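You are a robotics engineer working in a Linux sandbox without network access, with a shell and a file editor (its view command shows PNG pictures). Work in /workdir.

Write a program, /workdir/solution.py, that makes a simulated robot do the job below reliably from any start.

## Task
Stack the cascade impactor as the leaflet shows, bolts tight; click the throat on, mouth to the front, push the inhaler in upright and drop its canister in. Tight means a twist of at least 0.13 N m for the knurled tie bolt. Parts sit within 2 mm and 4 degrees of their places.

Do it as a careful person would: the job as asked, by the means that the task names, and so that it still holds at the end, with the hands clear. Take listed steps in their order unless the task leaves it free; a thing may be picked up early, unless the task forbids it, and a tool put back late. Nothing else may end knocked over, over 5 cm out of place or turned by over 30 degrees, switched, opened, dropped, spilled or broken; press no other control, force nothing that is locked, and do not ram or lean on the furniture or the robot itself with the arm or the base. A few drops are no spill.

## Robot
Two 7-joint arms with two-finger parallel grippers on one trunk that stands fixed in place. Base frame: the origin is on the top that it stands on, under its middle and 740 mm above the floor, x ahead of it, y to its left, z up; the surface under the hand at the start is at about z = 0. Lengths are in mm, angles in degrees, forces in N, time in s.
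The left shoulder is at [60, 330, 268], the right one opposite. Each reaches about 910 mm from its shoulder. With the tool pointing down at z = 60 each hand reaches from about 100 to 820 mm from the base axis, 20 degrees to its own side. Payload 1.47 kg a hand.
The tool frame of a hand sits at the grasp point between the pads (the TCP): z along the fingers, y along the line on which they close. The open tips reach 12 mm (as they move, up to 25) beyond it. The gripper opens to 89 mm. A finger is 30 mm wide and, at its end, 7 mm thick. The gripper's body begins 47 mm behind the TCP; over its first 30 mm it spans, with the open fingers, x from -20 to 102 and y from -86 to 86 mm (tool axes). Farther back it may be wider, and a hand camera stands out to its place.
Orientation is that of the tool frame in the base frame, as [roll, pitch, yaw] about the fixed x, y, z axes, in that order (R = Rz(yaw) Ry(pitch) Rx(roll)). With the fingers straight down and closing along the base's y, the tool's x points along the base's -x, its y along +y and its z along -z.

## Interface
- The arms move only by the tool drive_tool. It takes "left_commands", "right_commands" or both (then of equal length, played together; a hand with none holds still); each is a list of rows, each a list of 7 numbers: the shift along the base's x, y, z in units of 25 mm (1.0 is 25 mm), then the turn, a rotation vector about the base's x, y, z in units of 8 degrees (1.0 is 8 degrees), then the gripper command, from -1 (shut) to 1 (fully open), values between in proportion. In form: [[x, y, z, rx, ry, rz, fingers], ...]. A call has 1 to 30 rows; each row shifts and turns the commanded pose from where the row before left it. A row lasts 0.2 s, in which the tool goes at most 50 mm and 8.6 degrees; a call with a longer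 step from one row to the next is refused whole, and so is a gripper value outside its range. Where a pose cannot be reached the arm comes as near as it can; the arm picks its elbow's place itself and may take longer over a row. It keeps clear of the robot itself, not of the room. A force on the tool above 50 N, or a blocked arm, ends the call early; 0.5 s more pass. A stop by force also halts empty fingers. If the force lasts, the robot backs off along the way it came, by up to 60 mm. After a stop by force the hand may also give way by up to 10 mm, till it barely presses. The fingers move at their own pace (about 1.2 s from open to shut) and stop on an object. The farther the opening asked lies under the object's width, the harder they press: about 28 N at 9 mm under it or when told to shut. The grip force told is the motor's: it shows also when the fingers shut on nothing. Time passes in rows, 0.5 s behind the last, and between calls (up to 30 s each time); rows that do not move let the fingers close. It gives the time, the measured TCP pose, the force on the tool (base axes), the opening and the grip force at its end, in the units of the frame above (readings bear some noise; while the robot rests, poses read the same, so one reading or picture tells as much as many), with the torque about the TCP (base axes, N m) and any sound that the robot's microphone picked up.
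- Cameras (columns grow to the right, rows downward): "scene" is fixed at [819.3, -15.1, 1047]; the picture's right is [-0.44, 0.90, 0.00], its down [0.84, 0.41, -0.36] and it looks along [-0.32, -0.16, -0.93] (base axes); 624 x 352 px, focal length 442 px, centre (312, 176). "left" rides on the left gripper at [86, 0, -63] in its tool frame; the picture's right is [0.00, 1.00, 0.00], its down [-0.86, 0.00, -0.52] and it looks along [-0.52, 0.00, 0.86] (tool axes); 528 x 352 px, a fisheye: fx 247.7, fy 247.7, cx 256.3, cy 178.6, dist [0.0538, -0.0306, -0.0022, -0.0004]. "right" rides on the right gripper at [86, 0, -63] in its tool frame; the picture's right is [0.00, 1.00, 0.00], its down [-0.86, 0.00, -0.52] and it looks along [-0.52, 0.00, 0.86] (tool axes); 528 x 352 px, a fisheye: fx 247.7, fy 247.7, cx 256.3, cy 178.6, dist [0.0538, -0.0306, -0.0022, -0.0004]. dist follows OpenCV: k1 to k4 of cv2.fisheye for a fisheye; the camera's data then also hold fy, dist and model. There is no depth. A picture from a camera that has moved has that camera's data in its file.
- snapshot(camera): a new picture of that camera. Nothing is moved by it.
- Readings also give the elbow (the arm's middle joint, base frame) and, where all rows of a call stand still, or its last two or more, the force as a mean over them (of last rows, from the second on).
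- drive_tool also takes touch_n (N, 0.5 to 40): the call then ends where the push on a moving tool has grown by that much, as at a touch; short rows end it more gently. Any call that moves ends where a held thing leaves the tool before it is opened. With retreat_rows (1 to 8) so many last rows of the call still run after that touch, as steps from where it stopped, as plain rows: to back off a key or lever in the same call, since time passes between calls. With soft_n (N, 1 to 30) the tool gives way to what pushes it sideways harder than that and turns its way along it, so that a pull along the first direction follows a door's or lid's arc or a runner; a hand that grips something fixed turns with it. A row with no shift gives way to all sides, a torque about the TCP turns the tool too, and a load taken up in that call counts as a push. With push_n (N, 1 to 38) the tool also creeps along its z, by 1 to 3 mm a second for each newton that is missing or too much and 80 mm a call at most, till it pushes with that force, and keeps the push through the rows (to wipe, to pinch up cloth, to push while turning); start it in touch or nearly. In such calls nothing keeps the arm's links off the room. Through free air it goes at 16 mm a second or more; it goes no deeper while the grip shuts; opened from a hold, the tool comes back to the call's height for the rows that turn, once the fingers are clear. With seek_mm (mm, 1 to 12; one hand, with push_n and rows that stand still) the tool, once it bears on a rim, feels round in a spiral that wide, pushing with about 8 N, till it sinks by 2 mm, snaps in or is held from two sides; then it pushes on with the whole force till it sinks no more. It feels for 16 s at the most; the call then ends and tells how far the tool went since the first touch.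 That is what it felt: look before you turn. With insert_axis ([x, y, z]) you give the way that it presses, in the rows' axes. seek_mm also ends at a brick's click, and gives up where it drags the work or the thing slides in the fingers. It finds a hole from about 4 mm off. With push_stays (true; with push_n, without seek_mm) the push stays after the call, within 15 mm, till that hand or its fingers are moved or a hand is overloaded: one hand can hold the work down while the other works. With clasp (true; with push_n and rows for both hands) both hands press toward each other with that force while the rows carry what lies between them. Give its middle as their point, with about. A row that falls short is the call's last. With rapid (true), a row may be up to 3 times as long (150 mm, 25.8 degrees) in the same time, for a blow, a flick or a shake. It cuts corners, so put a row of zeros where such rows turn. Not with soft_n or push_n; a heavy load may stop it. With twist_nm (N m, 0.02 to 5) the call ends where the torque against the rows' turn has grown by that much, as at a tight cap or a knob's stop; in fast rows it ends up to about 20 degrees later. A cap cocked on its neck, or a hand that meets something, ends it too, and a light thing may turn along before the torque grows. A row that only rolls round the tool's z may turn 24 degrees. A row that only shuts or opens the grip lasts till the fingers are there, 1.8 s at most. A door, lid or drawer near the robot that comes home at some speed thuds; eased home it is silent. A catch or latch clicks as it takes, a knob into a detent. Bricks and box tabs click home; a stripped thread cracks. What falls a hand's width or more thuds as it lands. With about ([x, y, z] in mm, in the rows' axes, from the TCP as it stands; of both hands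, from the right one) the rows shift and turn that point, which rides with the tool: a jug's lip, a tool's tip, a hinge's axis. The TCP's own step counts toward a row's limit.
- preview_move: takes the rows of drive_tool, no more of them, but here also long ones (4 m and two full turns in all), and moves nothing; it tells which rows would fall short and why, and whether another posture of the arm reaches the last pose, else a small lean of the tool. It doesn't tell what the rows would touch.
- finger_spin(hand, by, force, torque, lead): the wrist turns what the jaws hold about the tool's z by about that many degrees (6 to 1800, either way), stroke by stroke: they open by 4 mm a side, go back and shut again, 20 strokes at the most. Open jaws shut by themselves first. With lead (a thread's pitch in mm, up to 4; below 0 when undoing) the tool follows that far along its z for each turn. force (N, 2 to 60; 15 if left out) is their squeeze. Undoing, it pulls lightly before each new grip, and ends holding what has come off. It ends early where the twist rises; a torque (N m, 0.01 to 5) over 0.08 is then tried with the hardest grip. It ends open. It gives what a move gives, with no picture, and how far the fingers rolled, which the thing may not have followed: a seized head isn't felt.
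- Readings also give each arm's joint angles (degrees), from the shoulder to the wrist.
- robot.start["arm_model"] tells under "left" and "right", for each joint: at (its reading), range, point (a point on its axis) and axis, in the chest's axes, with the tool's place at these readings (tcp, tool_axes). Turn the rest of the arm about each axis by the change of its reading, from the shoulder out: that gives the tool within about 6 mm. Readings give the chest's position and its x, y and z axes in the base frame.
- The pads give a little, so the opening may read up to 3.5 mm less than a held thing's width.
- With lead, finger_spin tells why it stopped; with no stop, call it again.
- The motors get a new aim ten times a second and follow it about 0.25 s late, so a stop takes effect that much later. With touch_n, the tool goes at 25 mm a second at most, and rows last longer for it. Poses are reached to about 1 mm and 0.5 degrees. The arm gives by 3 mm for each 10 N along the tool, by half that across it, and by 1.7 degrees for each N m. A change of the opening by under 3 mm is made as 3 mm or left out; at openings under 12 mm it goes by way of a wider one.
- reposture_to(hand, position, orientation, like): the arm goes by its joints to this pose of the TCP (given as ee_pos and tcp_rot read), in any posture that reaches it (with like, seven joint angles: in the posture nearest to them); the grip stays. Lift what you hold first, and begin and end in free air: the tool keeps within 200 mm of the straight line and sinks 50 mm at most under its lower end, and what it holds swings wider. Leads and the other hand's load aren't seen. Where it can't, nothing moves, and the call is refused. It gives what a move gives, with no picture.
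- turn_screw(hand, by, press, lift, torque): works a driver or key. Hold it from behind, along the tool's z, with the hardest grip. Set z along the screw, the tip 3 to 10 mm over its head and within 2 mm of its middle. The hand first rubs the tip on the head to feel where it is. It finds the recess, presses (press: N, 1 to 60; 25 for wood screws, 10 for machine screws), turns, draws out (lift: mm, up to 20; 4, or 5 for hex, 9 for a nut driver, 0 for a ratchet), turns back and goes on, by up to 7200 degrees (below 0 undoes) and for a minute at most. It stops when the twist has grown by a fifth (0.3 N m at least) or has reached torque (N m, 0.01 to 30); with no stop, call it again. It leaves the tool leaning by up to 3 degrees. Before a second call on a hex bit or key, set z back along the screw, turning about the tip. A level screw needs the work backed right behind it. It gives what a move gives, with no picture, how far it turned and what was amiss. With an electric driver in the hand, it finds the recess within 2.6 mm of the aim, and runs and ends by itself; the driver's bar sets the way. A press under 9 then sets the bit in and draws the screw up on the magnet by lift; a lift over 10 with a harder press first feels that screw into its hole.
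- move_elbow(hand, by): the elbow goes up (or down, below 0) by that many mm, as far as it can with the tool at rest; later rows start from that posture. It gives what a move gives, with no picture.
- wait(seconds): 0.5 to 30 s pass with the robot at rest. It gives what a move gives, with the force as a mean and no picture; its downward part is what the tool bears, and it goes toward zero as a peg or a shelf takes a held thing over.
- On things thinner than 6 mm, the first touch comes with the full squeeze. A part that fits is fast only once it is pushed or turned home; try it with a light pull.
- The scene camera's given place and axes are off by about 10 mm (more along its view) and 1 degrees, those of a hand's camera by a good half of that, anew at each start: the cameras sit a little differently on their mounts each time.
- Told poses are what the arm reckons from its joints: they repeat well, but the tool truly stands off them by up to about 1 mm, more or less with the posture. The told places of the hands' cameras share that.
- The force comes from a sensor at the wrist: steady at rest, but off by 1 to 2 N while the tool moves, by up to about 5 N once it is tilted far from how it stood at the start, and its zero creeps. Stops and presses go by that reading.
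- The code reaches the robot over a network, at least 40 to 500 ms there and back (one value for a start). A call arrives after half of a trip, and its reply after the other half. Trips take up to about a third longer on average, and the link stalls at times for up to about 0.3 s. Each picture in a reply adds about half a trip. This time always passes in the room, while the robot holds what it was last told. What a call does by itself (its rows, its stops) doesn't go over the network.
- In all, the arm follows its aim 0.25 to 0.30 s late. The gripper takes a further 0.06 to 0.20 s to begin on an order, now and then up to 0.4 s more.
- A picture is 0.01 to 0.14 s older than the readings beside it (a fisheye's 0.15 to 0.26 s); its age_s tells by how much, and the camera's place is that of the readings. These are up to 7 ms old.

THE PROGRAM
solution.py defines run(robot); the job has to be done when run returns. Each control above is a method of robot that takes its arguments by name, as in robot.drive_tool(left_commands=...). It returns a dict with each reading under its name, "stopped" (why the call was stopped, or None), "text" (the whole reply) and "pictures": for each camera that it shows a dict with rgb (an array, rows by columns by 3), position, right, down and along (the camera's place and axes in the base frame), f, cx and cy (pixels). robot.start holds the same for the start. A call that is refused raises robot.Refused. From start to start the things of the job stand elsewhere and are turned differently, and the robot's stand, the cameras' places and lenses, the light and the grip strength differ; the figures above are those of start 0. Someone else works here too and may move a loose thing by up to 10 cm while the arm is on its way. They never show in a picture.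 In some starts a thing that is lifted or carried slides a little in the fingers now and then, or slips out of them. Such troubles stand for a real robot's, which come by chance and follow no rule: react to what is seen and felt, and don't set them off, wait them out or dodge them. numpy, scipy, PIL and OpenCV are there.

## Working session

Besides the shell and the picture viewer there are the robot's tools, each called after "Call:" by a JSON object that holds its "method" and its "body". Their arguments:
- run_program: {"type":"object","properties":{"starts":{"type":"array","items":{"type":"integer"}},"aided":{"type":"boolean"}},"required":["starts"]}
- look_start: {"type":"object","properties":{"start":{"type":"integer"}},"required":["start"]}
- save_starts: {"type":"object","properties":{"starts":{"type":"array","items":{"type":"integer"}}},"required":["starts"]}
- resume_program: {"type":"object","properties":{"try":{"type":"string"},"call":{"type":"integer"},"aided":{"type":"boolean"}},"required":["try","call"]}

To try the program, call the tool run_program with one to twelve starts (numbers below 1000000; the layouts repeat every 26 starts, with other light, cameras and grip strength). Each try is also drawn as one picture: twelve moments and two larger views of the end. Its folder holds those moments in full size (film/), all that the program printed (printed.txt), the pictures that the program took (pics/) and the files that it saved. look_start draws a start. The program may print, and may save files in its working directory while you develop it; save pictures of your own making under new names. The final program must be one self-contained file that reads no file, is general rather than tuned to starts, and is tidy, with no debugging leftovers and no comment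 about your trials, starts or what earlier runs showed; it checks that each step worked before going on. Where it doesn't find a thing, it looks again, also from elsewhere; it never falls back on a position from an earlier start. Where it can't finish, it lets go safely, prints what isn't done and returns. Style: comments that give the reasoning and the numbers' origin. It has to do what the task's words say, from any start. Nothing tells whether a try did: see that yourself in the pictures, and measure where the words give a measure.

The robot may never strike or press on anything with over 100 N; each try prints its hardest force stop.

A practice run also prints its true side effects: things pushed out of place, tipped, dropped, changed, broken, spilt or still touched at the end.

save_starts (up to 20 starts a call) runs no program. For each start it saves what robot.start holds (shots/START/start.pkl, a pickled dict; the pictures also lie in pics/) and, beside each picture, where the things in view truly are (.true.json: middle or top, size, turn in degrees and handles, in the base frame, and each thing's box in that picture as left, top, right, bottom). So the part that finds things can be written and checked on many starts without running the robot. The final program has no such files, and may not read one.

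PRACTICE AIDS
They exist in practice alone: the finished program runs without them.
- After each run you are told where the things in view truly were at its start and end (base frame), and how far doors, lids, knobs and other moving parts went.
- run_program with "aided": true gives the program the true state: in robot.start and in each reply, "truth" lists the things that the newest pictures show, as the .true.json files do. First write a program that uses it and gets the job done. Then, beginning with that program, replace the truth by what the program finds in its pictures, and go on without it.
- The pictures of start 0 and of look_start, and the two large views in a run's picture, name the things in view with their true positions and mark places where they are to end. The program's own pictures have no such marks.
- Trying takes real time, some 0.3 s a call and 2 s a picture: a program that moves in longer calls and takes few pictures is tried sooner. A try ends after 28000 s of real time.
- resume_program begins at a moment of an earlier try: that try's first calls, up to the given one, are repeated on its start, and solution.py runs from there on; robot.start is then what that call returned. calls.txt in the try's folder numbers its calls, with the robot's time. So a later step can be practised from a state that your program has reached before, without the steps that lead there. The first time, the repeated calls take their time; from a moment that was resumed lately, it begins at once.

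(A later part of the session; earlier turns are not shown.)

```bash
cd /workdir; cat src/a_geometry.py src/b_shapes.py
```

```text
import colorsys
import contextlib
import functools
import itertools
import math
import time
from typing import NamedTuple

import cv2
import numpy as np
from scipy.ndimage import maximum_filter1d
from scipy.spatial.transform import Rotation

UP = np.array([0.0, 0.0, 1.0])


class Trouble(Exception):
    """A step did not work, and trying again has not helped."""


class Lost(Exception):
    """The part has left the fingers."""


class Slid(Exception):
    """How the part lies in the fingers is no longer known well enough."""


# ---------------------------------------------------------------------------
# Geometry (mm and degrees, in the base frame unless said otherwise)
# ---------------------------------------------------------------------------

def turn(vector):
    """The rotation matrix of a rotation vector."""
    return Rotation.from_rotvec(np.radians(vector)).as_matrix()


def turn_between(before, after):
    """The rotation vector that takes one orientation to another."""
    return np.degrees(Rotation.from_matrix(after @ before.T).as_rotvec())


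def tipping(before, after):
    """The rotation matrix that takes one direction to another by the shortest way."""
    return Rotation.align_vectors([after], [before])[0].as_matrix()


def heading(yaw):
    return np.array([math.cos(math.radians(yaw)), math.sin(math.radians(yaw)), 0.0])


def bearing(vector):
    return math.degrees(math.atan2(vector[1], vector[0]))


def wrap(angle, period=360):
    return (angle + period / 2) % period - period / 2


def length(vector):
    return float(np.linalg.norm(vector))


def apart(a, b):
    """The distance of two places as seen from above."""
    return math.hypot(a[0] - b[0], a[1] - b[1])


def at_height(place, z):
    return np.array([place[0], place[1], z], float)


def lattice(box, spacing):
    """Points spread through a box that is given by its three spans."""
    lines = [np.linspace(a, b, 1 + math.ceil(abs(b - a) / spacing)) for a, b in box]
    return np.stack(np.meshgrid(*lines), -1).reshape(-1, 3)


class Pose:
    def __init__(self, place, axes):
        self.place, self.axes = np.array(place, float), np.array(axes, float)

    @property
    def yaw(self):
        return bearing(self.axes[:, 1]) - 90

    @property
    def tilt(self):
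        return math.degrees(math.acos(np.clip(self.axes[2, 2], -1, 1)))

    def point(self, own):
        """Points of this pose's own frame, in the base frame."""
        return self.place + np.asarray(own, float) @ self.axes.T

    def own(self, point):
        return (point - self.place) @ self.axes

    def shifted(self, way):
        return Pose(self.place + way, self.axes)

    def __matmul__(self, inner):
        """A pose that is given in this one's frame, in the base frame."""
        return Pose(self.point(inner.place), self.axes @ inner.axes)

    @property
    def inverse(self):
        return Pose(self.own(np.zeros(3)), self.axes.T)

    def put(self, pose):
        self.place, self.axes = pose.place.copy(), pose.axes.copy()


def gap(a, b):
    """How far two poses are apart; a degree counts for what it is 45 mm away, 0.8 mm."""
    return max(length(a.place - b.place), 0.8 * length(turn_between(a.axes, b.axes)))


def upright(place, yaw=0.0):
    return Pose(place, turn(yaw * UP))


# ---------------------------------------------------------------------------
# The gripper
# ---------------------------------------------------------------------------

FULL_OPENING = 88.8
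# The camera's side of the hand stands out, so it leans much farther the other way.
LEAST_LEAN, MOST_LEAN = -40, 70


def attitude(yaw, lean=0.0):
    """The tool's orientation. At yaw 0 the fingers close along y and the camera rides on the
    -x side. A lean tips the wrist away from the camera's side, about the closing line."""
    return turn(yaw * UP) @ turn([0, lean, 0]) @ np.diag([-1.0, 1.0, -1.0])


def lean_of(axes):
    return math.degrees(math.atan2(axes[2, 0], -axes[2, 2]))


def tip_reach(opening):
    """How far the fingertips stand beyond the TCP: the fingers swing on an arc (measured)."""
    return float(np.interp(opening, [0, 10, 20, 28, 36, 54, 70, 89],
                           [24.4, 25.0, 25.2, 25.1, 24.4, 22.1, 18.7, 12.3]))


def finger_boxes(opening):
    """The blade, rib, knuckle and link of each finger, as spans along the tool's axes."""
    tip, inner = tip_reach(opening), opening / 2
    boxes = []
    for side in (-1, 1):
        boxes += [((-15, 15), (side * inner, side * (inner + 8)), (tip - 40, tip + 1)),
                  ((-9, 9), (side * inner, side * (inner + 16)), (tip - 40, tip - 8)),
                  ((-17, 17), (side * inner, side * (inner + 22)), (-50, tip - 31)),
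                  ((-17, 17), (side * inner, side * 78), (-77, tip - 52))]
    return boxes


@functools.cache
def hand_hull(opening):
    """Points that fill the hand, in the tool's frame. Its back was measured in pictures and by
    touch."""
    front = [((-20, 20), (-60, 60), (-77, -47)), ((20, 102), (-20, 20), (-90, -47))]  # and camera
    back = [((-60, 60), (-60, 60), (-150, -76)), ((-60, 60), (-70, 70), (-210, -150))]
    wrist = ((-95, 95), (-95, 95), (-290, -210))
    return np.vstack([lattice(box, 10) for box in finger_boxes(opening)] + [lattice(wrist, 32)]
                     + [lattice(box, 15) for box in front] + [lattice(box, 22) for box in back])


# ---------------------------------------------------------------------------
# Shapes: the edges that a camera sees of a thing, and the solids that hide edges
# ---------------------------------------------------------------------------

class Shape:
    """In the thing's own frame: z up from its foot, x to its front."""

    def __init__(self, edges=(), walls=(), rods=(), blocks=()):
        self.edges = np.reshape(edges, (-1, 9))    # a point on an edge, its direction, its rounding
        self.walls = np.reshape(walls, (-1, 4))    # y, z0, z1, r: outlines of upright cylinders
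        self.rods = np.reshape(rods, (-1, 5))      # y, z0, z1, r0, r1: frustums, hollow if r < 0
        self.blocks = np.reshape(blocks, (-1, 6))  # x0, x1, y0, y1, z0, z1: solid boxes

    def __add__(self, other):
        return Shape(np.vstack([self.edges, other.edges]), np.vstack([self.walls, other.walls]),
                     np.vstack([self.rods, other.rods]), np.vstack([self.blocks, other.blocks]))

    def moved(self, y=0.0, z=0.0):
        return Shape(self.edges + [0, y, z, *np.zeros(6)], self.walls + [y, z, z, 0],
                     self.rods + [y, z, z, 0, 0], self.blocks + [0, 0, y, y, z, z])

    def on_both_sides(self, y):
        return self.moved(y) + self.moved(-y)

    def hides(self, points, eye):
        """Which points have one of the solids between them and the eye."""
        rays = eye - points
        rays /= np.linalg.norm(rays, axis=1, keepdims=True)
        steps = np.r_[0.4, 1:12, 12:150:2.5]
        x, y, z = (points[:, None] + rays[:, None] * steps[:, None]).T
        inside = np.zeros(x.shape, bool)
        skin = 0.25  # an edge is not hidden by the solid that it lies on
        for middle, z0, z1, r0, r1 in self.rods:
            radius = r0 + (r1 - r0) * (z - z0) / (z1 - z0) - skin
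            within = (z > z0) & (z < z1 - skin) & (x * x + (y - middle) ** 2 < radius ** 2)
            inside = inside | within if r0 > 0 else inside & ~within
        for x0, x1, y0, y1, z0, z1 in self.blocks:
            inside |= ((x > x0 + skin) & (x < x1 - skin) & (y > y0 + skin) & (y < y1 - skin)
                       & (z > z0) & (z < z1 - skin))
        return inside.any(axis=0)

    @property
    def top(self):
        return max([*self.rods[:, 2], *self.blocks[:, 5]])

    @property
    def body(self):
        return Shape(rods=self.rods, blocks=self.blocks)

    def solids(self):
        """The corners of each solid."""
        circle = np.array([heading(angle) for angle in range(0, 360, 15)])
        return ([np.vstack([r0 * circle + [0, y, z0], r1 * circle + [0, y, z1]])
                 for y, z0, z1, r0, r1 in self.rods]
                + [np.array([*itertools.product(*box.reshape(3, 2))]) for box in self.blocks])

    def corners(self):
        return np.vstack(self.solids)

    def middle(self):
        return (self.corners.min(axis=0) + self.corners.max(axis=0)) / 2

    @property
    def radius(self):
        return np.linalg.norm(self.corners - self.middle, axis=1).max()

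    def all_edges(self, eye):
        """The points, directions and roundings of its edges and of its walls' outlines."""
        edges = [self.edges]
        for y, z0, z1, r in self.walls:
            way = eye - [0, y, 0]
            spread = math.degrees(math.acos(r / max(r, apart(way, (0, 0)))))
            for side in (-spread, spread):
                foot = [0, y, 0] + r * heading(bearing(way) + side)
                edges.append(line(foot + z0 * UP, foot + z1 * UP).edges)
        return np.hsplit(np.vstack(edges), 3)

    def seen_from(self, eye):
        """The points and directions of the edges that are in plain sight from there."""
        points, directions, roundings = self.all_edges(eye)
        # A rounded edge shows only as an outline, where the line of sight grazes it.
        radii = np.linalg.norm(roundings, axis=1) / math.sqrt(2)
        across = np.cross(directions, eye - points)
        across /= np.linalg.norm(across, axis=1, keepdims=True)
        bulges = np.sum(across * roundings, axis=1)
        shown = (np.abs(bulges) >= 0.9 * radii) & ~self.hides(points, eye)
        points = points - roundings + across * np.copysign(radii, bulges)[:, None]
        return points[shown], directions[shown]


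def line(start, end, spacing=3.0):
    start, way = np.array(start, float), np.subtract(end, start)
    shares = np.linspace(0.1, 0.9, max(3, round(length(way) / spacing)))
    return Shape([[*(start + share * way), *(way / length(way)), 0, 0, 0] for share in shares])


def outline(corners, spacing=3.0):
    return sum((line(a, b, spacing) for a, b in zip(corners, corners[1:] + corners[:1])), Shape())


def ring(r, z):
    angles = np.linspace(0, 360, max(16, round(1.8 * r)), endpoint=False)
    return Shape([[*(r * heading(a) + z * UP), *heading(a + 90), 0, 0, 0] for a in angles])


def rod(r, z0, z1, top_r=None):
    return Shape(rods=[0, z0, z1, r, top_r or r])


def post(r, z0, z1):
    """A rod whose sides show against what lies behind it."""
    return rod(r, z0, z1) + Shape(walls=[0, z0, z1, r])


def hollow(r, z0, z1):
    return rod(-r, z0, z1)


def rectangle(x0, x1, half, z, spacing=3.0):
    return outline([(x0, -half, z), (x1, -half, z), (x1, half, z), (x0, half, z)], spacing)


def block(x0, x1, half, z0, z1):
    return Shape(blocks=[x0, x1, -half, half, z0, z1])


def cuboid(x0, x1, half, z0, z1, radius):
    """A box with rounded edges. A rounding leads from the middle of the curve to the corner."""
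    uprights = (line((x, y, z0), (x, y, z1), 2) for x in (x0, x1) for y in (-half, half))
    shape = sum(uprights, block(x0, x1, half, z0, z1) + rectangle(x0, x1, half, z0, 2)
                + rectangle(x0, x1, half, z1, 2))
    points, directions, roundings = np.hsplit(shape.edges, 3)
    roundings += radius * np.sign(points - [(x0 + x1) / 2, 0, (z0 + z1) / 2]) * (directions == 0)
    return shape


def slab(depth, width, top, spacing):
    """A dark plate lying on the table."""
    sides = (-depth / 2, depth / 2, width / 2)
    return block(*sides, -1, top) + rectangle(*sides, top, spacing) + rectangle(*sides, 0, spacing)


# The sizes below were measured on the parts, in calibrated close views and with the gripper.
BOARD_TOP = 8.0
POST_Y = 43.0      # the two posts of the base, and the cone's ears over them
FIRST_LEVEL = 20.0  # the ring on the base, where the stack begins
STAGE_RISE = 18.0  # what each stage adds to the stack

BOARD = slab(248, 253, BOARD_TOP, 10)  # one is 248 mm wide, the other 258
BASE = (slab(90, 130, 14, 5) + rectangle(30.3, 42.8, 25.5, 14)  # the plate and its yellow label
        + ring(27.2, 19.6) + rod(27, 0, FIRST_LEVEL)
        + (ring(8, 52) + post(8, 14, 52)).on_both_sides(POST_Y))
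FILTER = ring(16.9, 11.2) + ring(18, 0) + post(18, 0, 11)
CUP = ring(18.4, 12) + ring(18, 0) + post(18, 0, 12) + hollow(16.7, 8.6, 12) + ring(16.7, 8.6)
STAGE = (ring(27.1, 3.3) + ring(27.1, 17.8) + post(27, 0, 18)  # the coloured band
         + ring(22.8, 18) + ring(22.8, 21.3) + rod(22.8, 0, 21.3)  # the spigot
         + ring(27.2, 0) + ring(24.8, 0) + hollow(24.8, 0, 15.7) + ring(24.8, 15.4))  # underneath
EARS = sum((line((x, y * 26, z), (x, y * 50, z)) for x in (-11.5, 11.5) for y in (-1, 1)
            for z in (6, 14)), block(-11.5, 11.5, 54.6, 6, 14))
CONE = (ring(27.2, 0) + ring(27.2, 14) + rod(27, 0, 14) + rod(27, 13.7, 22.5, 15)
        + ring(15, 22.5) + post(15, 22.5, 36.4) + ring(15, 36.4) + ring(11.2, 36.4)  # the neck
        + EARS + line((-7, 0, 14), (7, 0, 14)).on_both_sides(54.6)
        + (ring(4.5, 14) + ring(3.2, 6)).on_both_sides(POST_Y) + ring(23, 0))
BOLT_HEAD = ring(10.6, 120.2) + ring(10.6, 106) + post(10.6, 106, 120.2)
BOLT = BOLT_HEAD + ring(2.7, 0) + post(2.7, 0, 100)
SLEEVE = ring(7.3, 57) + post(7.3, 0, 57)  # what a bolt stands in on its board
THROAT = (cuboid(-14.9, 17.3, 15, 17, 52.2, 1.7) + ring(9, 4) + post(9, 4, 17)
          + cuboid(17.3, 36.1, 16.2, 21.9, 49.8, 3.8))  # the mouth
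SOCKET = rod(13.5, 0, 17)  # what the throat stands in on its board
MOUTHPIECE = cuboid(-30.2, 0, 10.6, 4.7, 20.2, 3.2) + outline(  # and its black opening
    [(-30.2, -7.9, 6.8), (-30.2, 7.9, 6.8), (-30.2, 7.9, 16.6), (-30.2, -7.9, 16.6)], 2)
INHALER_RIM = ring(14.5, 56.2) + ring(12.4, 56.2) + post(14.5, 32, 56.2)
INHALER = INHALER_RIM + ring(14.5, 0) + post(14.5, 0, 32) + MOUTHPIECE
CANISTER = (ring(10.2, 0) + rod(10.2, 0, 8) + post(11.7, 8, 54.2) + ring(11.7, 54.2)
            + ring(11.7, 42.6))  # the label's blue band
LEAFLET = sum((block(-200, -step, 212, 0, 1.73 * (step + 14)) for step in range(0, 154, 14)),
              Shape())  # it leans back from its foot, at 60 degrees
TRUNK = rod(56, 0, 40) + rod(45, 0, 130)  # the robot's own
MAST_RADIUS = 22  # the bar that rises from it, too high to pass over


class Thing(Pose):
    """A shape at a pose."""

    def __init__(self, shape, pose):
        super().__init__(pose.place, pose.axes)
        self.shape = shape

    @property
    def middle(self):
        return self.point(self.shape.middle)

    @property
    def corners(self):
        return self.point(self.shape.corners)

    @property
    def top(self):
        return self.corners[:, 2].max()

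    def edges_for(self, view, screens=()):
        """The points and directions of the edges that this view should show."""
        points, directions = self.shape.seen_from(self.own(view.eye))
        points, directions = self.point(points), directions @ self.axes.T
        shown = view.shows(points)
        for screen in screens:
            shown[shown] = ~screen.shape.hides(screen.own(points[shown]), screen.own(view.eye))
        return points[shown], directions[shown]


class Relief:
    """How high some things stand over each square millimetre round the robot."""

    HALF = 1200

    def __init__(self, things):
        solids = [thing.point(corners) for thing in things for corners in thing.shape.solids]
        self.outlines = sorted(((corners[:, 2].max(), cv2.convexHull(self.cells(corners)))
                                for corners in solids), key=lambda outline: outline[0])
        self.maps = {}

    def cells(self, points):
        return np.int32(points[..., :2] + self.HALF + 0.5)

    def heights(self, points, margin=0):
        """The greatest height within that margin of each point."""
        if margin not in self.maps:
            self.maps[margin] = np.zeros((2 * self.HALF, 2 * self.HALF), np.float32)
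            for top, corners in self.outlines:
                cv2.fillConvexPoly(self.maps[margin], corners, top)
                cv2.polylines(self.maps[margin], [corners], True, top, 2 * margin + 1)
        cells = self.cells(points)
        return self.maps[margin][cells[..., 1], cells[..., 0]]

    def headroom(self, points, margin=0):
        """How far the points could come straight down."""
        return float(np.min(points[:, 2] - self.heights(points, margin)))

    def crowding(self, points):
        """A cost for points that come down close by things, and a great one for each that hits."""
        cost = 0
        for margin, toll in ((7, 2), (5, 7), (3, 16), (1, 39)):
            points = points[points[:, 2] < self.heights(points, margin) + 1]
            if not len(points):
                return cost
            cost += toll
        return cost + 150 * np.sum(points[:, 2] < self.heights(points) + 1)
```

```bash
cd /workdir; cat src/c_view.py src/d_find.py
```

```text
# ---------------------------------------------------------------------------
# Pictures, and fitting shapes to them
# ---------------------------------------------------------------------------

class View:
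    """A picture with its camera. The views of a hand share that hand's mount correction:
    a shift and a turn in the camera's own axes."""

    def __init__(self, picture, mount=None):
        self.rgb = picture["rgb"].astype(np.float32)
        self.tone = np.sqrt(self.rgb + 4)  # evens out the grain between dark and bright
        smooth = cv2.blur(self.tone, (1, 3))
        self.grain = np.median(np.linalg.norm(np.diff(smooth, axis=1), axis=2))
        self.told_eye = np.array(picture["position"], float)
        self.told_axes = np.array([picture[key] for key in ("right", "down", "along")], float)
        self.focal = np.array([picture["f"], picture.get("fy", picture["f"])])
        self.centre = np.array([picture["cx"], picture["cy"]])
        self.dist = picture.get("dist")
        self.mount = np.zeros(6) if mount is None else mount
        self.clear = np.zeros(self.rgb.shape[:2], np.uint8)
        self.clear[4:-4, 4:-4] = 1

    @property
    def eye(self):
        return self.told_eye + self.mount[:3] @ self.told_axes

    @property
    def axes(self):
        return turn(self.mount[3:]).T @ self.told_axes

    def lens(self, rays):
        """Pixels of rays that are given in the camera's axes."""
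        if self.dist is None:
            scale = 1 / np.maximum(rays[..., 2], 1e-6)
        else:
            off = np.maximum(np.hypot(rays[..., 0], rays[..., 1]), 1e-9)
            angle = np.minimum(np.arctan2(off, rays[..., 2]), 1.5)
            scale = angle * np.polyval([*self.dist[::-1], 1], angle * angle) / off
        return self.centre + self.focal * rays[..., :2] * scale[..., None]

    def pixels(self, points):
        return self.lens((points - self.eye) @ self.axes.T)

    def mask_gripper(self, tool, opening):
        """Leaves out the lens's dark rim and what the fingers cover."""
        rows, columns = np.indices(self.clear.shape)
        self.clear[np.hypot(columns - self.centre[0], rows - self.centre[1]) > 250] = 0
        for box in finger_boxes(opening):
            pixels = self.pixels(tool.point(lattice(box, 15)))
            cv2.fillConvexPoly(self.clear, cv2.convexHull(np.int32(pixels)), 0)

    def sample(self, image, pixels, method=cv2.INTER_LINEAR):
        grid = np.float32(pixels if pixels.ndim == 3 else pixels[None])
        if not grid.size:
            return np.zeros(pixels.shape[:-1] + image.shape[2:], image.dtype)
        values = cv2.remap(image, grid, None, method)
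        return values if pixels.ndim == 3 else values[0]

    def shows(self, points):
        return self.sample(self.clear, self.pixels(points), cv2.INTER_NEAREST) > 0

    def colours(self, points):
        """The colours at those of the points that are in the picture."""
        return self.sample(self.rgb, self.pixels(points[self.shows(points)]))

    def edge_offsets(self, pixels, normals, reach):
        """How far along each normal the likeliest edge lies, in pixels; NaN where none does."""
        steps = np.arange(-reach - 1.5, reach + 1.6, 0.25)
        across = pixels[:, None] + normals[:, None] * steps[:, None]
        along = (normals[:, ::-1] * [-1, 1])[:, None]
        profile = sum(self.sample(self.tone, across + k * along, cv2.INTER_CUBIC)
                      for k in (-1, 0, 1)) / 3
        slope = np.linalg.norm(profile[:, 4:] - profile[:, :-4], axis=2)
        before, here, after, steps = slope[:, :-2], slope[:, 1:-1], slope[:, 2:], steps[3:-3]
        peak = (here >= before) & (here > after) & (here > 0.1 + 2.5 * self.grain)
        merit = peak * np.sqrt(here) * np.exp(-(steps / reach) ** 2)
        best = np.arange(len(pixels)), merit.argmax(axis=1)
        bend = np.minimum(before[best] - 2 * here[best] + after[best], -1e-6)
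        offsets = steps[best[1]] + 0.125 * (before[best] - after[best]) / bend
        return np.where(merit[best] > 0, offsets, np.nan)

    def misses(self, thing, reach, screens=()):
        """For each shown edge point of a thing: the point, how far the picture's edge lies from
        it in pixels, and by how many pixels it would go that way per mm of motion."""
        points, directions = thing.edges_for(self, screens)
        pixels = self.pixels(points)
        motion = np.stack([self.pixels(points + 0.1 * axis) - pixels for axis in np.eye(3)], 2) * 10
        along = np.einsum("npk,nk->np", motion, directions)
        normals = along[:, ::-1] * [-1, 1] / (np.linalg.norm(along, axis=1, keepdims=True) + 1e-9)
        # The shapes are good to half a millimetre; from close by, that counts as one pixel.
        unit = max(1, 0.5 * self.focal[0] / length(thing.point(thing.shape.top * UP) - self.eye))
        return (points, self.edge_offsets(pixels, normals, reach * unit) / unit,
                np.einsum("npk,np->nk", motion, normals) / unit)


# Freedoms of a fit: rows of a shift (mm) and a turn (degrees) about the thing's place.
SLIDE = np.eye(6)[[0, 1]]
SLIDE_AND_TURN = np.eye(6)[[0, 1, 5]]
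SHIFT = np.eye(6)[[0, 1, 2]]
FREE = np.eye(6)
MOUNT_DOUBT = np.array([6, 6, 6, 0.6, 0.6, 0.6])  # how far a hand's camera sits off its told place


def fit(views, thing, freedoms, reaches=(6, 4, 2, 1.5), screens=()):
    """Moves a thing till its edges lie on the pictures' edges. Returns how well they then do."""
    fit_together([(views, thing)], freedoms, reaches, screens)
    return agreement(views, thing, screens)


def fit_together(scenes, freedoms, reaches, screens=(), mount=None):
    """Fits several things, each to its own views; a mount, if given, is corrected along with
    them. Each round looks for edges within the next reach (pixels) and solves with weights that
    let stray edges count for little."""
    starts = 6 + len(freedoms) * np.arange(len(scenes) + 1)
    for reach in reaches:
        rows, wanted = [], []
        if mount is not None:  # what the pictures leave open stays as the robot tells it
            rows.append(np.eye(6, starts[-1]) * reach / MOUNT_DOUBT[:, None])
            wanted.append(-mount * reach / MOUNT_DOUBT)
        for (views, thing), start in zip(scenes, starts):
            for view in views:
                points, offsets, pull = view.misses(thing, reach, screens)
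                row = np.zeros((len(points), starts[-1]))
                twist = np.radians(np.cross(points - thing.place, pull))
                row[:, start:start + len(freedoms)] = np.hstack([pull, twist]) @ freedoms.T
                if mount is not None:
                    row[:, :3] = -pull @ view.axes.T
                    row[:, 3:6] = -np.radians(np.cross(points - view.eye, pull)) @ view.axes.T
                rows.append(row[np.isfinite(offsets)])
                wanted.append(offsets[np.isfinite(offsets)])
        rows, wanted, step = np.vstack(rows), np.concatenate(wanted), np.zeros(starts[-1])
        for _ in range(12):
            weighted = rows.T / (1 + ((wanted - rows @ step) / (0.25 * reach)) ** 2)
            step = np.linalg.solve(weighted @ rows + 0.1 * np.eye(len(step)), weighted @ wanted)
        if mount is not None:
            mount += step[:6]
        for (_, thing), start in zip(scenes, starts):
            motion = step[start:start + len(freedoms)] @ freedoms
            thing.place = thing.place + motion[:3]
            thing.axes = turn(motion[3:]) @ thing.axes


def borne_out(views, thing, screens=()):
    """For each shown edge point of a thing, whether its picture has an edge within a pixel."""
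    return np.abs(np.concatenate([view.misses(thing, 1.5, screens)[1] for view in views])) < 1


def agreement(views, thing, screens=()):
    """The share of a thing's edges that the pictures bear out."""
    borne = borne_out(views, thing, screens)
    return borne.sum() / max(len(borne), 12)


# ---------------------------------------------------------------------------
# Finding things
# ---------------------------------------------------------------------------

class Map:
    """A square of the table as seen from above; rows run along y, columns along x."""

    def __init__(self, middle, radius, border, cell):
        span = np.arange(-radius - border, radius + border, cell)
        self.xy = np.stack(np.meshgrid(middle[0] + span, middle[1] + span), -1)
        self.cell, self.inside = cell, self.near(middle, radius)

    def near(self, place, radius):
        return np.linalg.norm(self.xy - place[:2], axis=2) < radius

    def paint(self, view, image, z):
        """A picture laid onto the level plane at z, and where it shows that plane."""
        pixels = view.pixels(np.dstack([self.xy, np.full(self.xy.shape[:2], z)]))
        return view.sample(image, pixels), np.float32(view.sample(view.clear, pixels) > 0)


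def mean_under(image, stencil):
    return cv2.filter2D(image, -1, np.float32(stencil / np.abs(stencil).sum()),
                        borderType=cv2.BORDER_CONSTANT)


class Ground(Map):
    """The colours round a place, by which the large things are found roughly: the boards and the
    base are dark, the base's label is yellow, and the leaflet is pale but not the table's hue."""

    def __init__(self, views, middle, radius):
        super().__init__(middle, radius, 240, 4)
        sums = seen = 0
        for view in views:
            rgb, shown = self.paint(view, view.rgb, BOARD_TOP)
            red, green, blue = cv2.split(rgb + 8)
            dimness = np.log(np.percentile(view.rgb[..., 1], 85) / green)
            pale = np.clip((0.7 - dimness) / 0.25, -1, 1)  # a board is a third as bright
            yellowness = np.minimum(red / 1.15, green) / blue * (red > green)
            redness = np.log(red / green)
            redness -= np.percentile(redness[pale * shown > 0.5], 15)
            paper = np.minimum((redness - 0.14) / 0.05, (1.1 - dimness) / 0.2)
            sums += shown * np.array([pale, np.clip(2 * (yellowness - 1.6), 0, 1),
                                      np.clip(paper, -1, 1)])
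            seen += shown
        self.pale, self.yellow, self.paper = sums / np.maximum(seen, 1)

    def rate(self, shape, ahead, aside):
        """How well a shape fits at each place, up to 1: the strips on either side of its outline
        are compared. `ahead` and `aside` are the places of a stencil's cells in its frame."""
        _, depth, _, width, _, _ = shape.blocks[0]
        if shape is LEAFLET:  # only its foot lies on the table
            outside = np.maximum(ahead, aside - width)
            return mean_under(self.paper, -np.sign(outside) * (outside < 24) * (ahead > -24))
        outside = np.maximum(np.abs(ahead) - depth, aside - width)
        scores = mean_under(self.pale, np.sign(outside) * (np.abs(outside) < 14))
        if shape is BASE:
            label = (np.abs(ahead - 36.5) < 6) & (aside < 25)
            return 0.7 * scores + 0.5 * mean_under(self.yellow, label)
        return scores

    def find(self, shape, others=()):
        """The likeliest place of a shape away from the others, as a thing, and its score."""
        allowed = np.all([self.inside] + [~self.near(other.place, 170) for other in others], axis=0)
        span = np.arange(-240, 241, self.cell)
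        x, y = np.meshgrid(span, span)
        found = []
        for yaw in range(-180, 180, 6) if shape is BASE else range(-69, 70, 3):
            cos, sin, _ = heading(yaw)
            scores = self.rate(shape, x * cos + y * sin, np.abs(y * cos - x * sin)) * allowed
            cell = np.unravel_index(scores.argmax(), scores.shape)
            found.append((Thing(shape, upright(at_height(self.xy[cell], 0), yaw)), scores[cell]))
        return max(found, key=lambda candidate: candidate[1])


def level_edges(shape, up):
    """Those edges of a shape that lie about level and show from above, when `up` is the upward
    direction in its frame."""
    eye = shape.middle + 320 * up
    points, directions, roundings = shape.all_edges(eye)
    kept = ~shape.hides(points, eye) & (np.abs(directions @ up) < 0.65)
    return (points - 0.3 * roundings)[kept], directions[kept]


class Area(Map):
    """Some views of a round stretch of the table, laid onto level planes at many heights. An edge
    lies at the same place in all the views on the plane of its own height only."""

    def __init__(self, arm, views, middle, radius, cell):
        super().__init__(middle, radius, 72, cell)
        self.arm, self.views = arm, views
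        self.levels = np.arange(-8, 300, 2 * cell)
        self.edges = np.zeros((len(self.levels), *self.inside.shape), np.complex64)
        self.painted = set()
        self.weights = 1  # what the edges at each place count for
        blurs = [0.4 * cell * view.focal[0] / length(middle - view.eye) for view in views]
        self.tones = [cv2.GaussianBlur(view.tone, (0, 0), blur) for view, blur in zip(views, blurs)]

    def blur(self, image, mm):
        return cv2.GaussianBlur(image, (0, 0), mm / self.cell)

    def discount(self, relief):
        """Lets the edges of the things that are known count for half."""
        heights = relief.heights(self.xy, 3)
        rims = heights > cv2.erode(heights, np.ones((1 + 6 // self.cell,) * 2))
        self.weights = np.where(rims | (heights > BOARD_TOP), 0.5, 1)

    def paint_edges(self, level):
        """How the edges run on a plane, as a complex number of twice their normal's angle: near 1
        in size where all the views show the same clear edge. Shadows beside one count less."""
        field = seen = 0
        for view, tone in zip(self.views, self.tones):
            tone, shown = self.paint(view, tone, self.levels[level])
            down, across = np.gradient(self.blur(tone, 1), self.cell, axis=(0, 1))
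            squares, energy = (across + 1j * down) ** 2, np.sum(across ** 2 + down ** 2, axis=2)
            shown = cv2.erode(shown, np.ones((5, 5)))
            field += shown * squares.sum(axis=2) / (energy + 0.15 * self.blur(energy, 5) + 0.08)
            seen += shown
        self.edges[level] = self.weights * field / np.maximum(seen, 2)
        self.painted.add(level)

    def match(self, points, directions, cells):
        """The best of some cells for the origin of these edges, and their scores of up to 1. The
        edges are tried in three lots, and each lot weeds out most of the cells."""
        rises, rows, columns = np.int32(np.round(points[:, ::-1] / self.cell / [2, 1, 1])).T
        size = len(self.xy)
        levels = np.arange(cells.min() // size ** 2, cells.max() // size ** 2 + 1)
        levels = np.clip(np.add.outer(levels, np.unique(rises)), 0, len(self.levels) - 1)
        for level in set(levels.flat) - self.painted:
            self.paint_edges(level)
        steps = (rises * size + rows) * size + columns
        along = np.exp(-2j * np.arctan2(directions[:, 1], directions[:, 0]))
        # The commonest direction counts for less, or a long shape would fit any straight edge.
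        shares = 1 / (1 + 0.9 * (along * along.mean().conjugate()).real)
        weights, scores = np.complex64(-along * shares / shares.sum()), 0
        for lot, kept in enumerate((len(cells) // 8 + 300, len(cells) // 64 + 300, 300)):
            lookups = cells[:, None] + steps[lot::3]
            scores = scores + (self.edges.take(lookups, mode="clip") @ weights[lot::3]).real
            best = np.argpartition(-scores, min(kept, len(cells) - 1))[:kept]
            cells, scores = cells[best], scores[best]
        return cells, scores

    def sightings(self, kind, ups, allowed):
        """Poses of a part by its edges, the likeliest first. `ups` are the directions of its frame
        that may point up. `allowed` tells for each height and place whether it may have its foot
        there: the point under its middle, level with its lowest."""
        shape, cells, found = kind.shape, np.flatnonzero(allowed & self.inside), []
        for up in ups:
            foot = shape.middle + up * np.min((shape.corners - shape.middle) @ up)
            points, directions = level_edges(shape, up)
            sparse = slice(None, None, 1 + len(points) // (120 // self.cell))
            points, directions = points[sparse] - foot, directions[sparse]
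            tipped = tipping(up, UP)
            period = kind.period if abs(up[2]) > 0.999 else 360
            # From one yaw to the next, its far ends move by three cells.
            step = math.degrees(3 * self.cell / np.hypot(*(points @ tipped.T).T[:2]).max())
            for yaw in np.arange(0, period or 1, step):
                axes = turn(yaw * UP) @ tipped
                best, scores = self.match(points @ axes.T, directions @ axes.T, cells)
                found += [(score, cell, axes, foot) for score, cell in zip(scores, best)
                          if score > 0.25]
        marks, taken = 30 * np.eye(3)[[0, 2] if kind.period else [2]], []
        for score, cell, axes, foot in sorted(found, key=lambda sighting: -sighting[0]):
            level, row, column = np.unravel_index(cell, self.edges.shape)
            place = at_height(self.xy[row, column], self.levels[level]) - axes @ foot
            thing = Thing(shape, Pose(place, axes))
            ends = thing.middle + np.vstack([marks, -marks]) @ axes.T
            if all(np.abs(ends - other).max() > 12 for other in taken):  # not the same again
                taken.append(ends)
                yield thing, score

    def bears_out(self, thing, patches):
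        """Whether those patches of a thing that show have their colours."""
        for patch in patches:
            points, seen = patch.points.edges[:, :3], []
            for view in self.views:
                hidden = thing.shape.hides(points, thing.own(view.eye))
                seen.extend(view.colours(thing.point(points[~hidden])) / self.arm.grey)
            if (len(seen) > 4 and patch.tilts[0] <= thing.tilt <= patch.tilts[1]
                    and colour_name(np.percentile(seen, 20, axis=0)) not in patch.colours):
                return False
        return True


# Hue, saturation and brightness as multiples of the boards' grey, which takes the light out of
# them; measured on the parts, in the darkest fifth of a patch.
COLOURS = {"black": (35, 0.25, 0.42), "grey": (30, 0.2, 1.0), "pale": (30, 0.17, 3.0),
           "table": (77, 0.28, 2.9), "red": (5, 0.78, 1.6), "orange": (20, 0.8, 1.9),
           "yellow": (45, 0.77, 2.0), "green": (126, 0.55, 1.1), "teal": (201, 0.62, 1.4),
           "blue": (225, 0.58, 1.3), "purple": (282, 0.49, 1.1)}


def colour_name(rgb):
    def spot(hue, saturation, value):
        return saturation * heading(hue) + 0.25 * math.log(value + 0.01) * UP

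    hue, saturation, value = colorsys.rgb_to_hsv(*rgb)
    seen = spot(360 * hue, saturation, value)
    return min(COLOURS, key=lambda name: length(spot(*COLOURS[name]) - seen))
```

```bash
cd /workdir; cat src/e_arm.py src/f_parts.py
```

```text
# ---------------------------------------------------------------------------
# An arm
# ---------------------------------------------------------------------------

# From the arm's model; the wrist's place is in the tool's frame.
UPPER_ARM, FOREARM, WRIST = 297.7, 351.2, (0, 0, -246.8)
REACH = UPPER_ARM + FOREARM


def camera_pose(picture):
    axes = np.transpose([picture[key] for key in ("right", "down", "along")])
    return Pose(picture["position"], Rotation.from_matrix(axes).as_matrix())


class Arm:
    """The readings, the camera and the moves of one arm."""

    def __init__(self, robot, side):
        self.robot, self.side = robot, side
        self.read(robot.start)
        self.camera = self.tool.inverse @ camera_pose(robot.start["pictures"][side])
        self.sign = 1 if side == "left" else -1
        self.shoulder = np.array(robot.start["chest position"]) + [60, 330 * self.sign, 0]
        self.asked = FULL_OPENING
        self.mount = np.zeros(6)
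        self.grey = None  # the boards' colour as this camera gives it
        self.held = None  # the part in the fingers
        self.grip = None  # its pose in the tool's frame
        self.held_width = 0.0
        self.clicked = False  # whether a catch has been heard to take under this hand

    def reading(self, name):
        return np.array(self.reply[f"{self.side}_{name}"], float)

    def read(self, reply):
        self.reply = reply
        axes = Rotation.from_euler("xyz", self.reading("tcp_rot"), degrees=True).as_matrix()
        self.tool = Pose(self.reading("ee_pos"), axes)

    @property
    def opening(self):
        return float(self.reading("opening"))

    def twist(self):
        """The torque about the upright, at rest."""
        self.stand(3)
        return self.reading("ft_torque")[2]

    def outward_yaw(self, place):
        """The yaw with the camera on the far side; the wrist rolls as far either way from it."""
        return bearing(place - self.shoulder) + 180

    def roll(self, pose):
        return wrap(pose.yaw - self.outward_yaw(pose.place))

    def roll_now(self):
        """Like roll, but beyond half a turn too: the last joint tells which way it has gone."""
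        joint = self.sign * self.reading("joint angles")[6]
        return joint + wrap(self.roll(self.tool) - joint)

    def posture(self, pose):
        """The span from the shoulder to the wrist, and how far the wrist is bent and rolled, with
        the elbow on top. In the arm's model the wrist's joint lies 76 mm beside the tool's axis,
        and the forearm's axis runs 12.75 degrees under the line from the elbow to it."""
        behind, along = pose.point(WRIST) - self.shoulder, pose.axes[:, 2]
        aside = behind - (behind @ along) * along
        for _ in range(4):
            wrist = behind - 76 * aside / length(aside)
            span = length(wrist)
            cosine = (span ** 2 + FOREARM ** 2 - UPPER_ARM ** 2) / (2 * span * FOREARM)
            pitch = math.asin(wrist[2] / span) - math.acos(min(cosine, 1)) - math.radians(12.75)
            forearm = math.cos(pitch) * heading(bearing(wrist)) + math.sin(pitch) * UP
            aside = forearm - (forearm @ along) * along
        return span, math.degrees(math.acos(forearm @ along)), bearing(aside @ pose.axes)

    def within_reach(self, pose, spare):
        """The pose, drawn toward the shoulder till the arm has that much of its reach to spare."""
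        while self.posture(pose)[0] > REACH - spare and apart(pose.place, self.shoulder) > 300:
            pose = pose.shifted(5 * heading(self.outward_yaw(pose.place)))
        return pose

    def look(self):
        time.sleep(0.5)  # the arm is still settling, and a picture is up to 0.26 s old
        picture = self.robot.snapshot(camera=self.side)["pictures"][self.side]
        self.tool = camera_pose(picture) @ self.camera.inverse
        view = View(picture, self.mount)
        view.mask_gripper(self.tool, self.opening)
        view.tool = self.tool  #DEV
        return view

    def drive(self, steps, **options):
        """Plays rows of a shift and a turn each. Returns why they were stopped, if they were."""
        fingers = 2 * self.asked / FULL_OPENING - 1
        rows = [[*map(float, step / [25, 25, 25, 8, 8, 8]), fingers] for step in np.array(steps)]
        for first in range(0, len(rows), 30):
            commands = {f"{self.side}_commands": rows[first:first + 30]}
            self.read(self.robot.drive_tool(**commands, **options))
            if self.reply["stopped"] or "out of reach" in self.reply["text"]:
                break
        if self.reply["stopped"] or self.reply.get("heard"): trace("   stop", str(self.reply["stopped"]).replace("the force on the tool changed by as much as was asked; the commanded pose now lies on the row's line, as far along as the tool got", "touch"), self.reply.get("heard"), self.opening)  #DEV
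        self.clicked |= any(sound in str(self.reply.get("heard")) for sound in ("snap", "click"))
        if self.held:
            self.held.put(self.tool @ self.grip)
            if self.opening < 0.8 * self.held_width:
                self.held = None
                raise Lost
        return self.reply["stopped"]

    def stand(self, rows=1, **options):
        return self.drive(np.zeros((rows, 6)), **options)

    def set_opening(self, opening):
        self.asked = opening
        self.stand()

    def shift(self, way, pace=30.0, **options):
        count = max(1, math.ceil(length(way) / pace))
        return self.drive([[*np.divide(way, count), 0, 0, 0]] * count, **options)

    def way_to(self, goal, pace):
        """Poses along a straight line, a row apart, rolling the way that the wrist has room. It
        has little while the tool leans far, so the tool is righted for the way."""
        def stop(pose, roll):
            yaw = self.outward_yaw(pose.place) + roll
            return np.r_[pose.place, yaw, turn_between(attitude(0), turn(-yaw * UP) @ pose.axes)]

        stops = [stop(self.tool, self.roll_now()), stop(goal, self.roll(goal))]
        if math.hypot(apart(*stops), stops[1][3] - stops[0][3]) > 20:
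            stops[1:1] = [np.r_[end[:4], end[4:] * 25 / max(length(end[4:]), 25)] for end in stops]
        way = stops[:1]
        for start, end in zip(stops, stops[1:]):
            count = math.ceil(max(length((end - start)[:3]) / pace, length((end - start)[3:]) / 8))
            way.extend(np.linspace(start, end, count + 1)[1:])
        return [Pose(step[:3], turn(step[3] * UP) @ turn(step[4:]) @ attitude(0)) for step in way]

    def follow(self, poses, pace, **options):
        """Goes through some poses, at most pace mm a row."""
        steps = []
        for before, after in zip(poses, poses[1:]):
            step = np.r_[after.place - before.place, turn_between(before.axes, after.axes)]
            count = math.ceil(max(length(step[:3]) / pace, length(step[3:]) / 8.5, 1))
            steps += [step / count] * count
        return self.drive(steps or np.zeros((1, 6)), **options)

    def move(self, goal, pace, **options):
        return self.follow(self.way_to(goal, pace), pace, **options)

    def go(self, goal, within=4.0, pace=40.0):
        """Moves through free air, and makes sure of having arrived."""
        for _ in range(3):
            stopped = self.move(goal, pace)
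            if stopped:
                raise Trouble(f"the {self.side} arm was stopped: {stopped}")
            if gap(self.tool, goal) < within:
                return
        if gap(self.tool, goal) > within + 1.5:
            raise Trouble(f"the {self.side} arm does not reach {goal.place.round()}")

    def let_go(self, room):
        self.held = None
        self.set_opening(min(self.opening + room, FULL_OPENING))

    def lift_elbow(self):
        """Left to itself the elbow drifts aside and down, till the forearm meets the leaflet.
        The fifth joint reads about 0 while the elbow is on top."""
        if abs(self.reading("joint angles")[4]) > 20:
            before = self.reading("joint angles")  #DEV
            self.read(self.robot.move_elbow(hand=self.side, by=200))
            trace("   elbow", self.side, before.round(), self.reading("joint angles").round(), self.reply["stopped"])  #DEV


# ---------------------------------------------------------------------------
# The parts
# ---------------------------------------------------------------------------

ANY_WAY = tuple(range(0, 360, 15))
ON_END = turn([90, 0, 0])


class Hold(NamedTuple):
    """Where the pads can take a part, whichever way it lies."""
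    middle: tuple                 # the point between them
    width: float
    twists: tuple = ()            # the tool's yaws against the part's; none if it is round there
    axes: np.ndarray = np.eye(3)  # ON_END: they close along its axis instead


class Patch(NamedTuple):
    """Some points on a part, and the names that their colour may have at some tilts of it."""
    points: Shape
    colours: set
    tilts: tuple = (0, 180)


class Kind(NamedTuple):
    name: str
    shape: Shape
    patches: list
    holds: list              # for when it has fallen; the rest is for when it stands
    width: float             # the opening that is read with it in the fingers
    tips: float              # how far over its foot the fingertips hold it
    period: int = 0          # it looks the same after this turn; 0 if it is round
    twists: tuple = ANY_WAY  # the tool's yaws against its own in which it is held
    ahead: float = 0.0       # how far in front of its axis it is held
    stand: Shape = None      # what it stands in, if it cannot by itself


def metal(points):
    """Bare metal is pale only while it faces up; else it mirrors what lies about."""
    return Patch(points, {"pale"}, (0, 20))


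def round_holds(z, width, height):
    return [Hold((0, 0, z), width), Hold((0, 0, height / 2), height, (0, 180), ON_END)]


def stage_kind(colour):
    return Kind(f"{colour} stage", STAGE, [Patch(ring(25.2, 18) + ring(27, 12), {colour})],
                round_holds(10.5, 53.5, 22), 53.5, 4)


STAGE_KINDS = [stage_kind(c) for c in ("purple", "blue", "green", "yellow", "orange", "red")]
FILTER_KIND = Kind("filter", FILTER, [metal(ring(10, 11.2)), Patch(ring(18, 4), {"black"})],
                   round_holds(6, 36, 11.5), 36, 6)
CUP_KIND = Kind("cup", CUP, [metal(ring(10, 8.7))], round_holds(6, 36, 12), 36, 6)
# Tipped over onto its neck and shoulder, it can be taken only across a corner of an ear.
EAR_HOLDS = [Hold((0, y, 10), 22.3, (90, 270), turn([0, tip, 0]))
             for y in (-44, 44) for tip in (-43, 43)]
CONE_KIND = Kind("cone", CONE, [metal(ring(13, 36.4))],
                 [Hold((0, 0, 7), 54, (90, 270)), Hold((0, 0, 30), 30), *EAR_HOLDS],
                 54, 4, 180, (90, 270))
BOLT_KIND = Kind("bolt", BOLT, [Patch(ring(6, 120.2), {"black", "grey"})],
                 [Hold((0, 0, 113), 21.8), Hold((0, 0, 80), 5)], 21.8, 107.5, stand=SLEEVE)
ROUND_MOUTH = (rectangle(22, 31, 10, 49.8) + rectangle(22, 31, 10, 21.9)
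               + line((26, 0, 26), (26, 0, 46), 1).on_both_sides(16.2))
# Held a little back, so that the pads lie flat on its body and stay off the wider mouth.
THROAT_KIND = Kind("throat", THROAT, [Patch(ROUND_MOUTH, {"red", "orange"})],
                   [Hold((1, 0, 38), 30, (0, 180)), Hold((10.6, 0, 38), 51, (90, 270))],
                   30, 25, 360, (0, 180), -0.5, SOCKET)
# Held with the camera over its mouthpiece, and a little forward so that the fingers stay off
# the throat.
INHALER_KIND = Kind("inhaler", INHALER, [Patch(ring(14.4, 40) + ring(14.4, 50), {"teal", "blue"})],
                    round_holds(40, 28.3, 56), 28.3, 8, 360, (0,), 3)
# Only the band on its label tells its ends apart.
CANISTER_KIND = Kind("canister", CANISTER,
                     [metal(ring(6, 54.3)), Patch(ring(11.7, 46.5), {"teal", "blue"}, (20, 160))],
                     round_holds(35, 22.7, 54.5), 22.7, 42)


class Grasp(Pose):
    """The tool's pose in a part's frame, given by the middle of its fingertips. The slant is its
    lean while the part stands, or lies on a side."""

    def __init__(self, tips, axes, width, slant, toll):
        super().__init__(tips - tip_reach(width) * axes[:, 2], axes)
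        self.width, self.slant, self.toll = width, slant, toll


class Part(Thing):
    def __init__(self, kind):
        super().__init__(kind.shape, upright(np.zeros(3)))
        self.kind = kind
        self.found = False
        self.standing = True  # upright on a board or the table
        self.finder = None    # the arm that found it
        self.origin = None    # the pose from which it was taken

    @property
    def freedoms(self):
        return SLIDE if self.standing and not self.kind.period else SLIDE_AND_TURN

    @property
    def ups(self):
        """Directions in its frame, so that one is about upward however it has fallen."""
        for tilt in range(0, 181, 15):
            count = 4 * math.ceil(5 * heading(tilt)[1] - 0.01) or 1
            for side in np.arange(0, self.kind.period or 1, 360 / count):
                yield turn(side * UP) @ turn([0, tilt, 0]) @ UP

    def standing_grasps(self):
        """Upright ones are best. A leaning finger's corner dips, so it holds higher; and where it
        leans toward what it is to stay off, its tip keeps farther from that."""
        kind, away = self.kind, np.sign(self.kind.ahead)
        for twist, lean in itertools.product(kind.twists, range(-24, 25, 6)):
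            axes = attitude(twist, lean)
            tips = [kind.ahead + 22 * away * max(0, away * axes[0, 2]), 0,
                    kind.tips + 15 * abs(axes[2, 0])]
            yield Grasp(tips, axes, kind.width, lean, (lean / 7) ** 2)

    def fallen_grasps(self):
        """All those that close about level. Near the table, only a corner of the pads may get
        at the part; it is better held deep in their middle."""
        for rank, hold in enumerate(self.kind.holds):
            twists = hold.twists or bearing(self.axes[2]) + np.array(ANY_WAY)
            for twist, slant in itertools.product(twists, range(0, 360, 10)):
                axes = hold.axes @ attitude(twist, slant)
                lean = lean_of(self.axes @ axes)
                cant = math.degrees(math.asin(np.clip(self.axes[2] @ axes[:, 1], -1, 1)))
                if LEAST_LEAN <= lean <= MOST_LEAN and abs(cant) < 25:
                    toll = 5 * rank + ((lean - 15) / 20) ** 2 + (cant / 4) ** 2
                    for aside, depth in itertools.product((-11, -6, 0, 6, 11), (0, 3, 7, 12)):
                        yield Grasp(hold.middle + axes @ [aside, 0, depth], axes, hold.width, slant,
                                    toll + (aside / 6) ** 2 + ((12 - depth) / 4) ** 2)


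class Seat:
    """Where a part belongs: a place in the frame of its host, with a way out from it. The part
    is lined up by a picture `far` mm out, and goes on by touch from `near` mm out."""

    def __init__(self, host, place, far, near, way=UP, facing=None, sag=None):
        self.host, self.far, self.near = host, far, near
        self.place, self.way = np.array(place, float), np.array(way, float)
        self.facing = facing  # about which yaw of the tool, against the host's, it is in sight
        self.sag = sag        # how the part moves once it is let go
        self.spin = 0.0       # the part's yaw against the host's

    def pose(self, out=0.0):
        """The part's pose that many mm before it is home."""
        return self.host @ upright(self.place + out * self.way, self.spin)

    def hover(self):
        return self.pose(self.far)

    def rest(self):
        return self.pose() @ self.sag if self.sag else self.pose()

    @property
    def inward(self):
        return -self.host.axes @ self.way

    def short_of(self, part):
        """How many mm the part still has to go."""
        return float((self.host.own(part.place) - self.place) @ self.way)

    def poses_for(self, part, grasp):
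        """The poses in which a part that is held so can be put in."""
        for spin in range(0, 360, part.kind.period or 15):
            if self.facing is None or abs(wrap(spin + grasp.yaw - self.facing)) < 46:
                yield self.host @ upright(self.place, spin)

    def has(self, part):
        """Whether the part is in its place, as the task measures it."""
        rest = self.rest()
        yaw = wrap(part.yaw - rest.yaw, part.kind.period) if part.kind.period else 0
        return length(part.place - rest.place) < 2 and max((rest.inverse @ part).tilt, abs(yaw)) < 4
```

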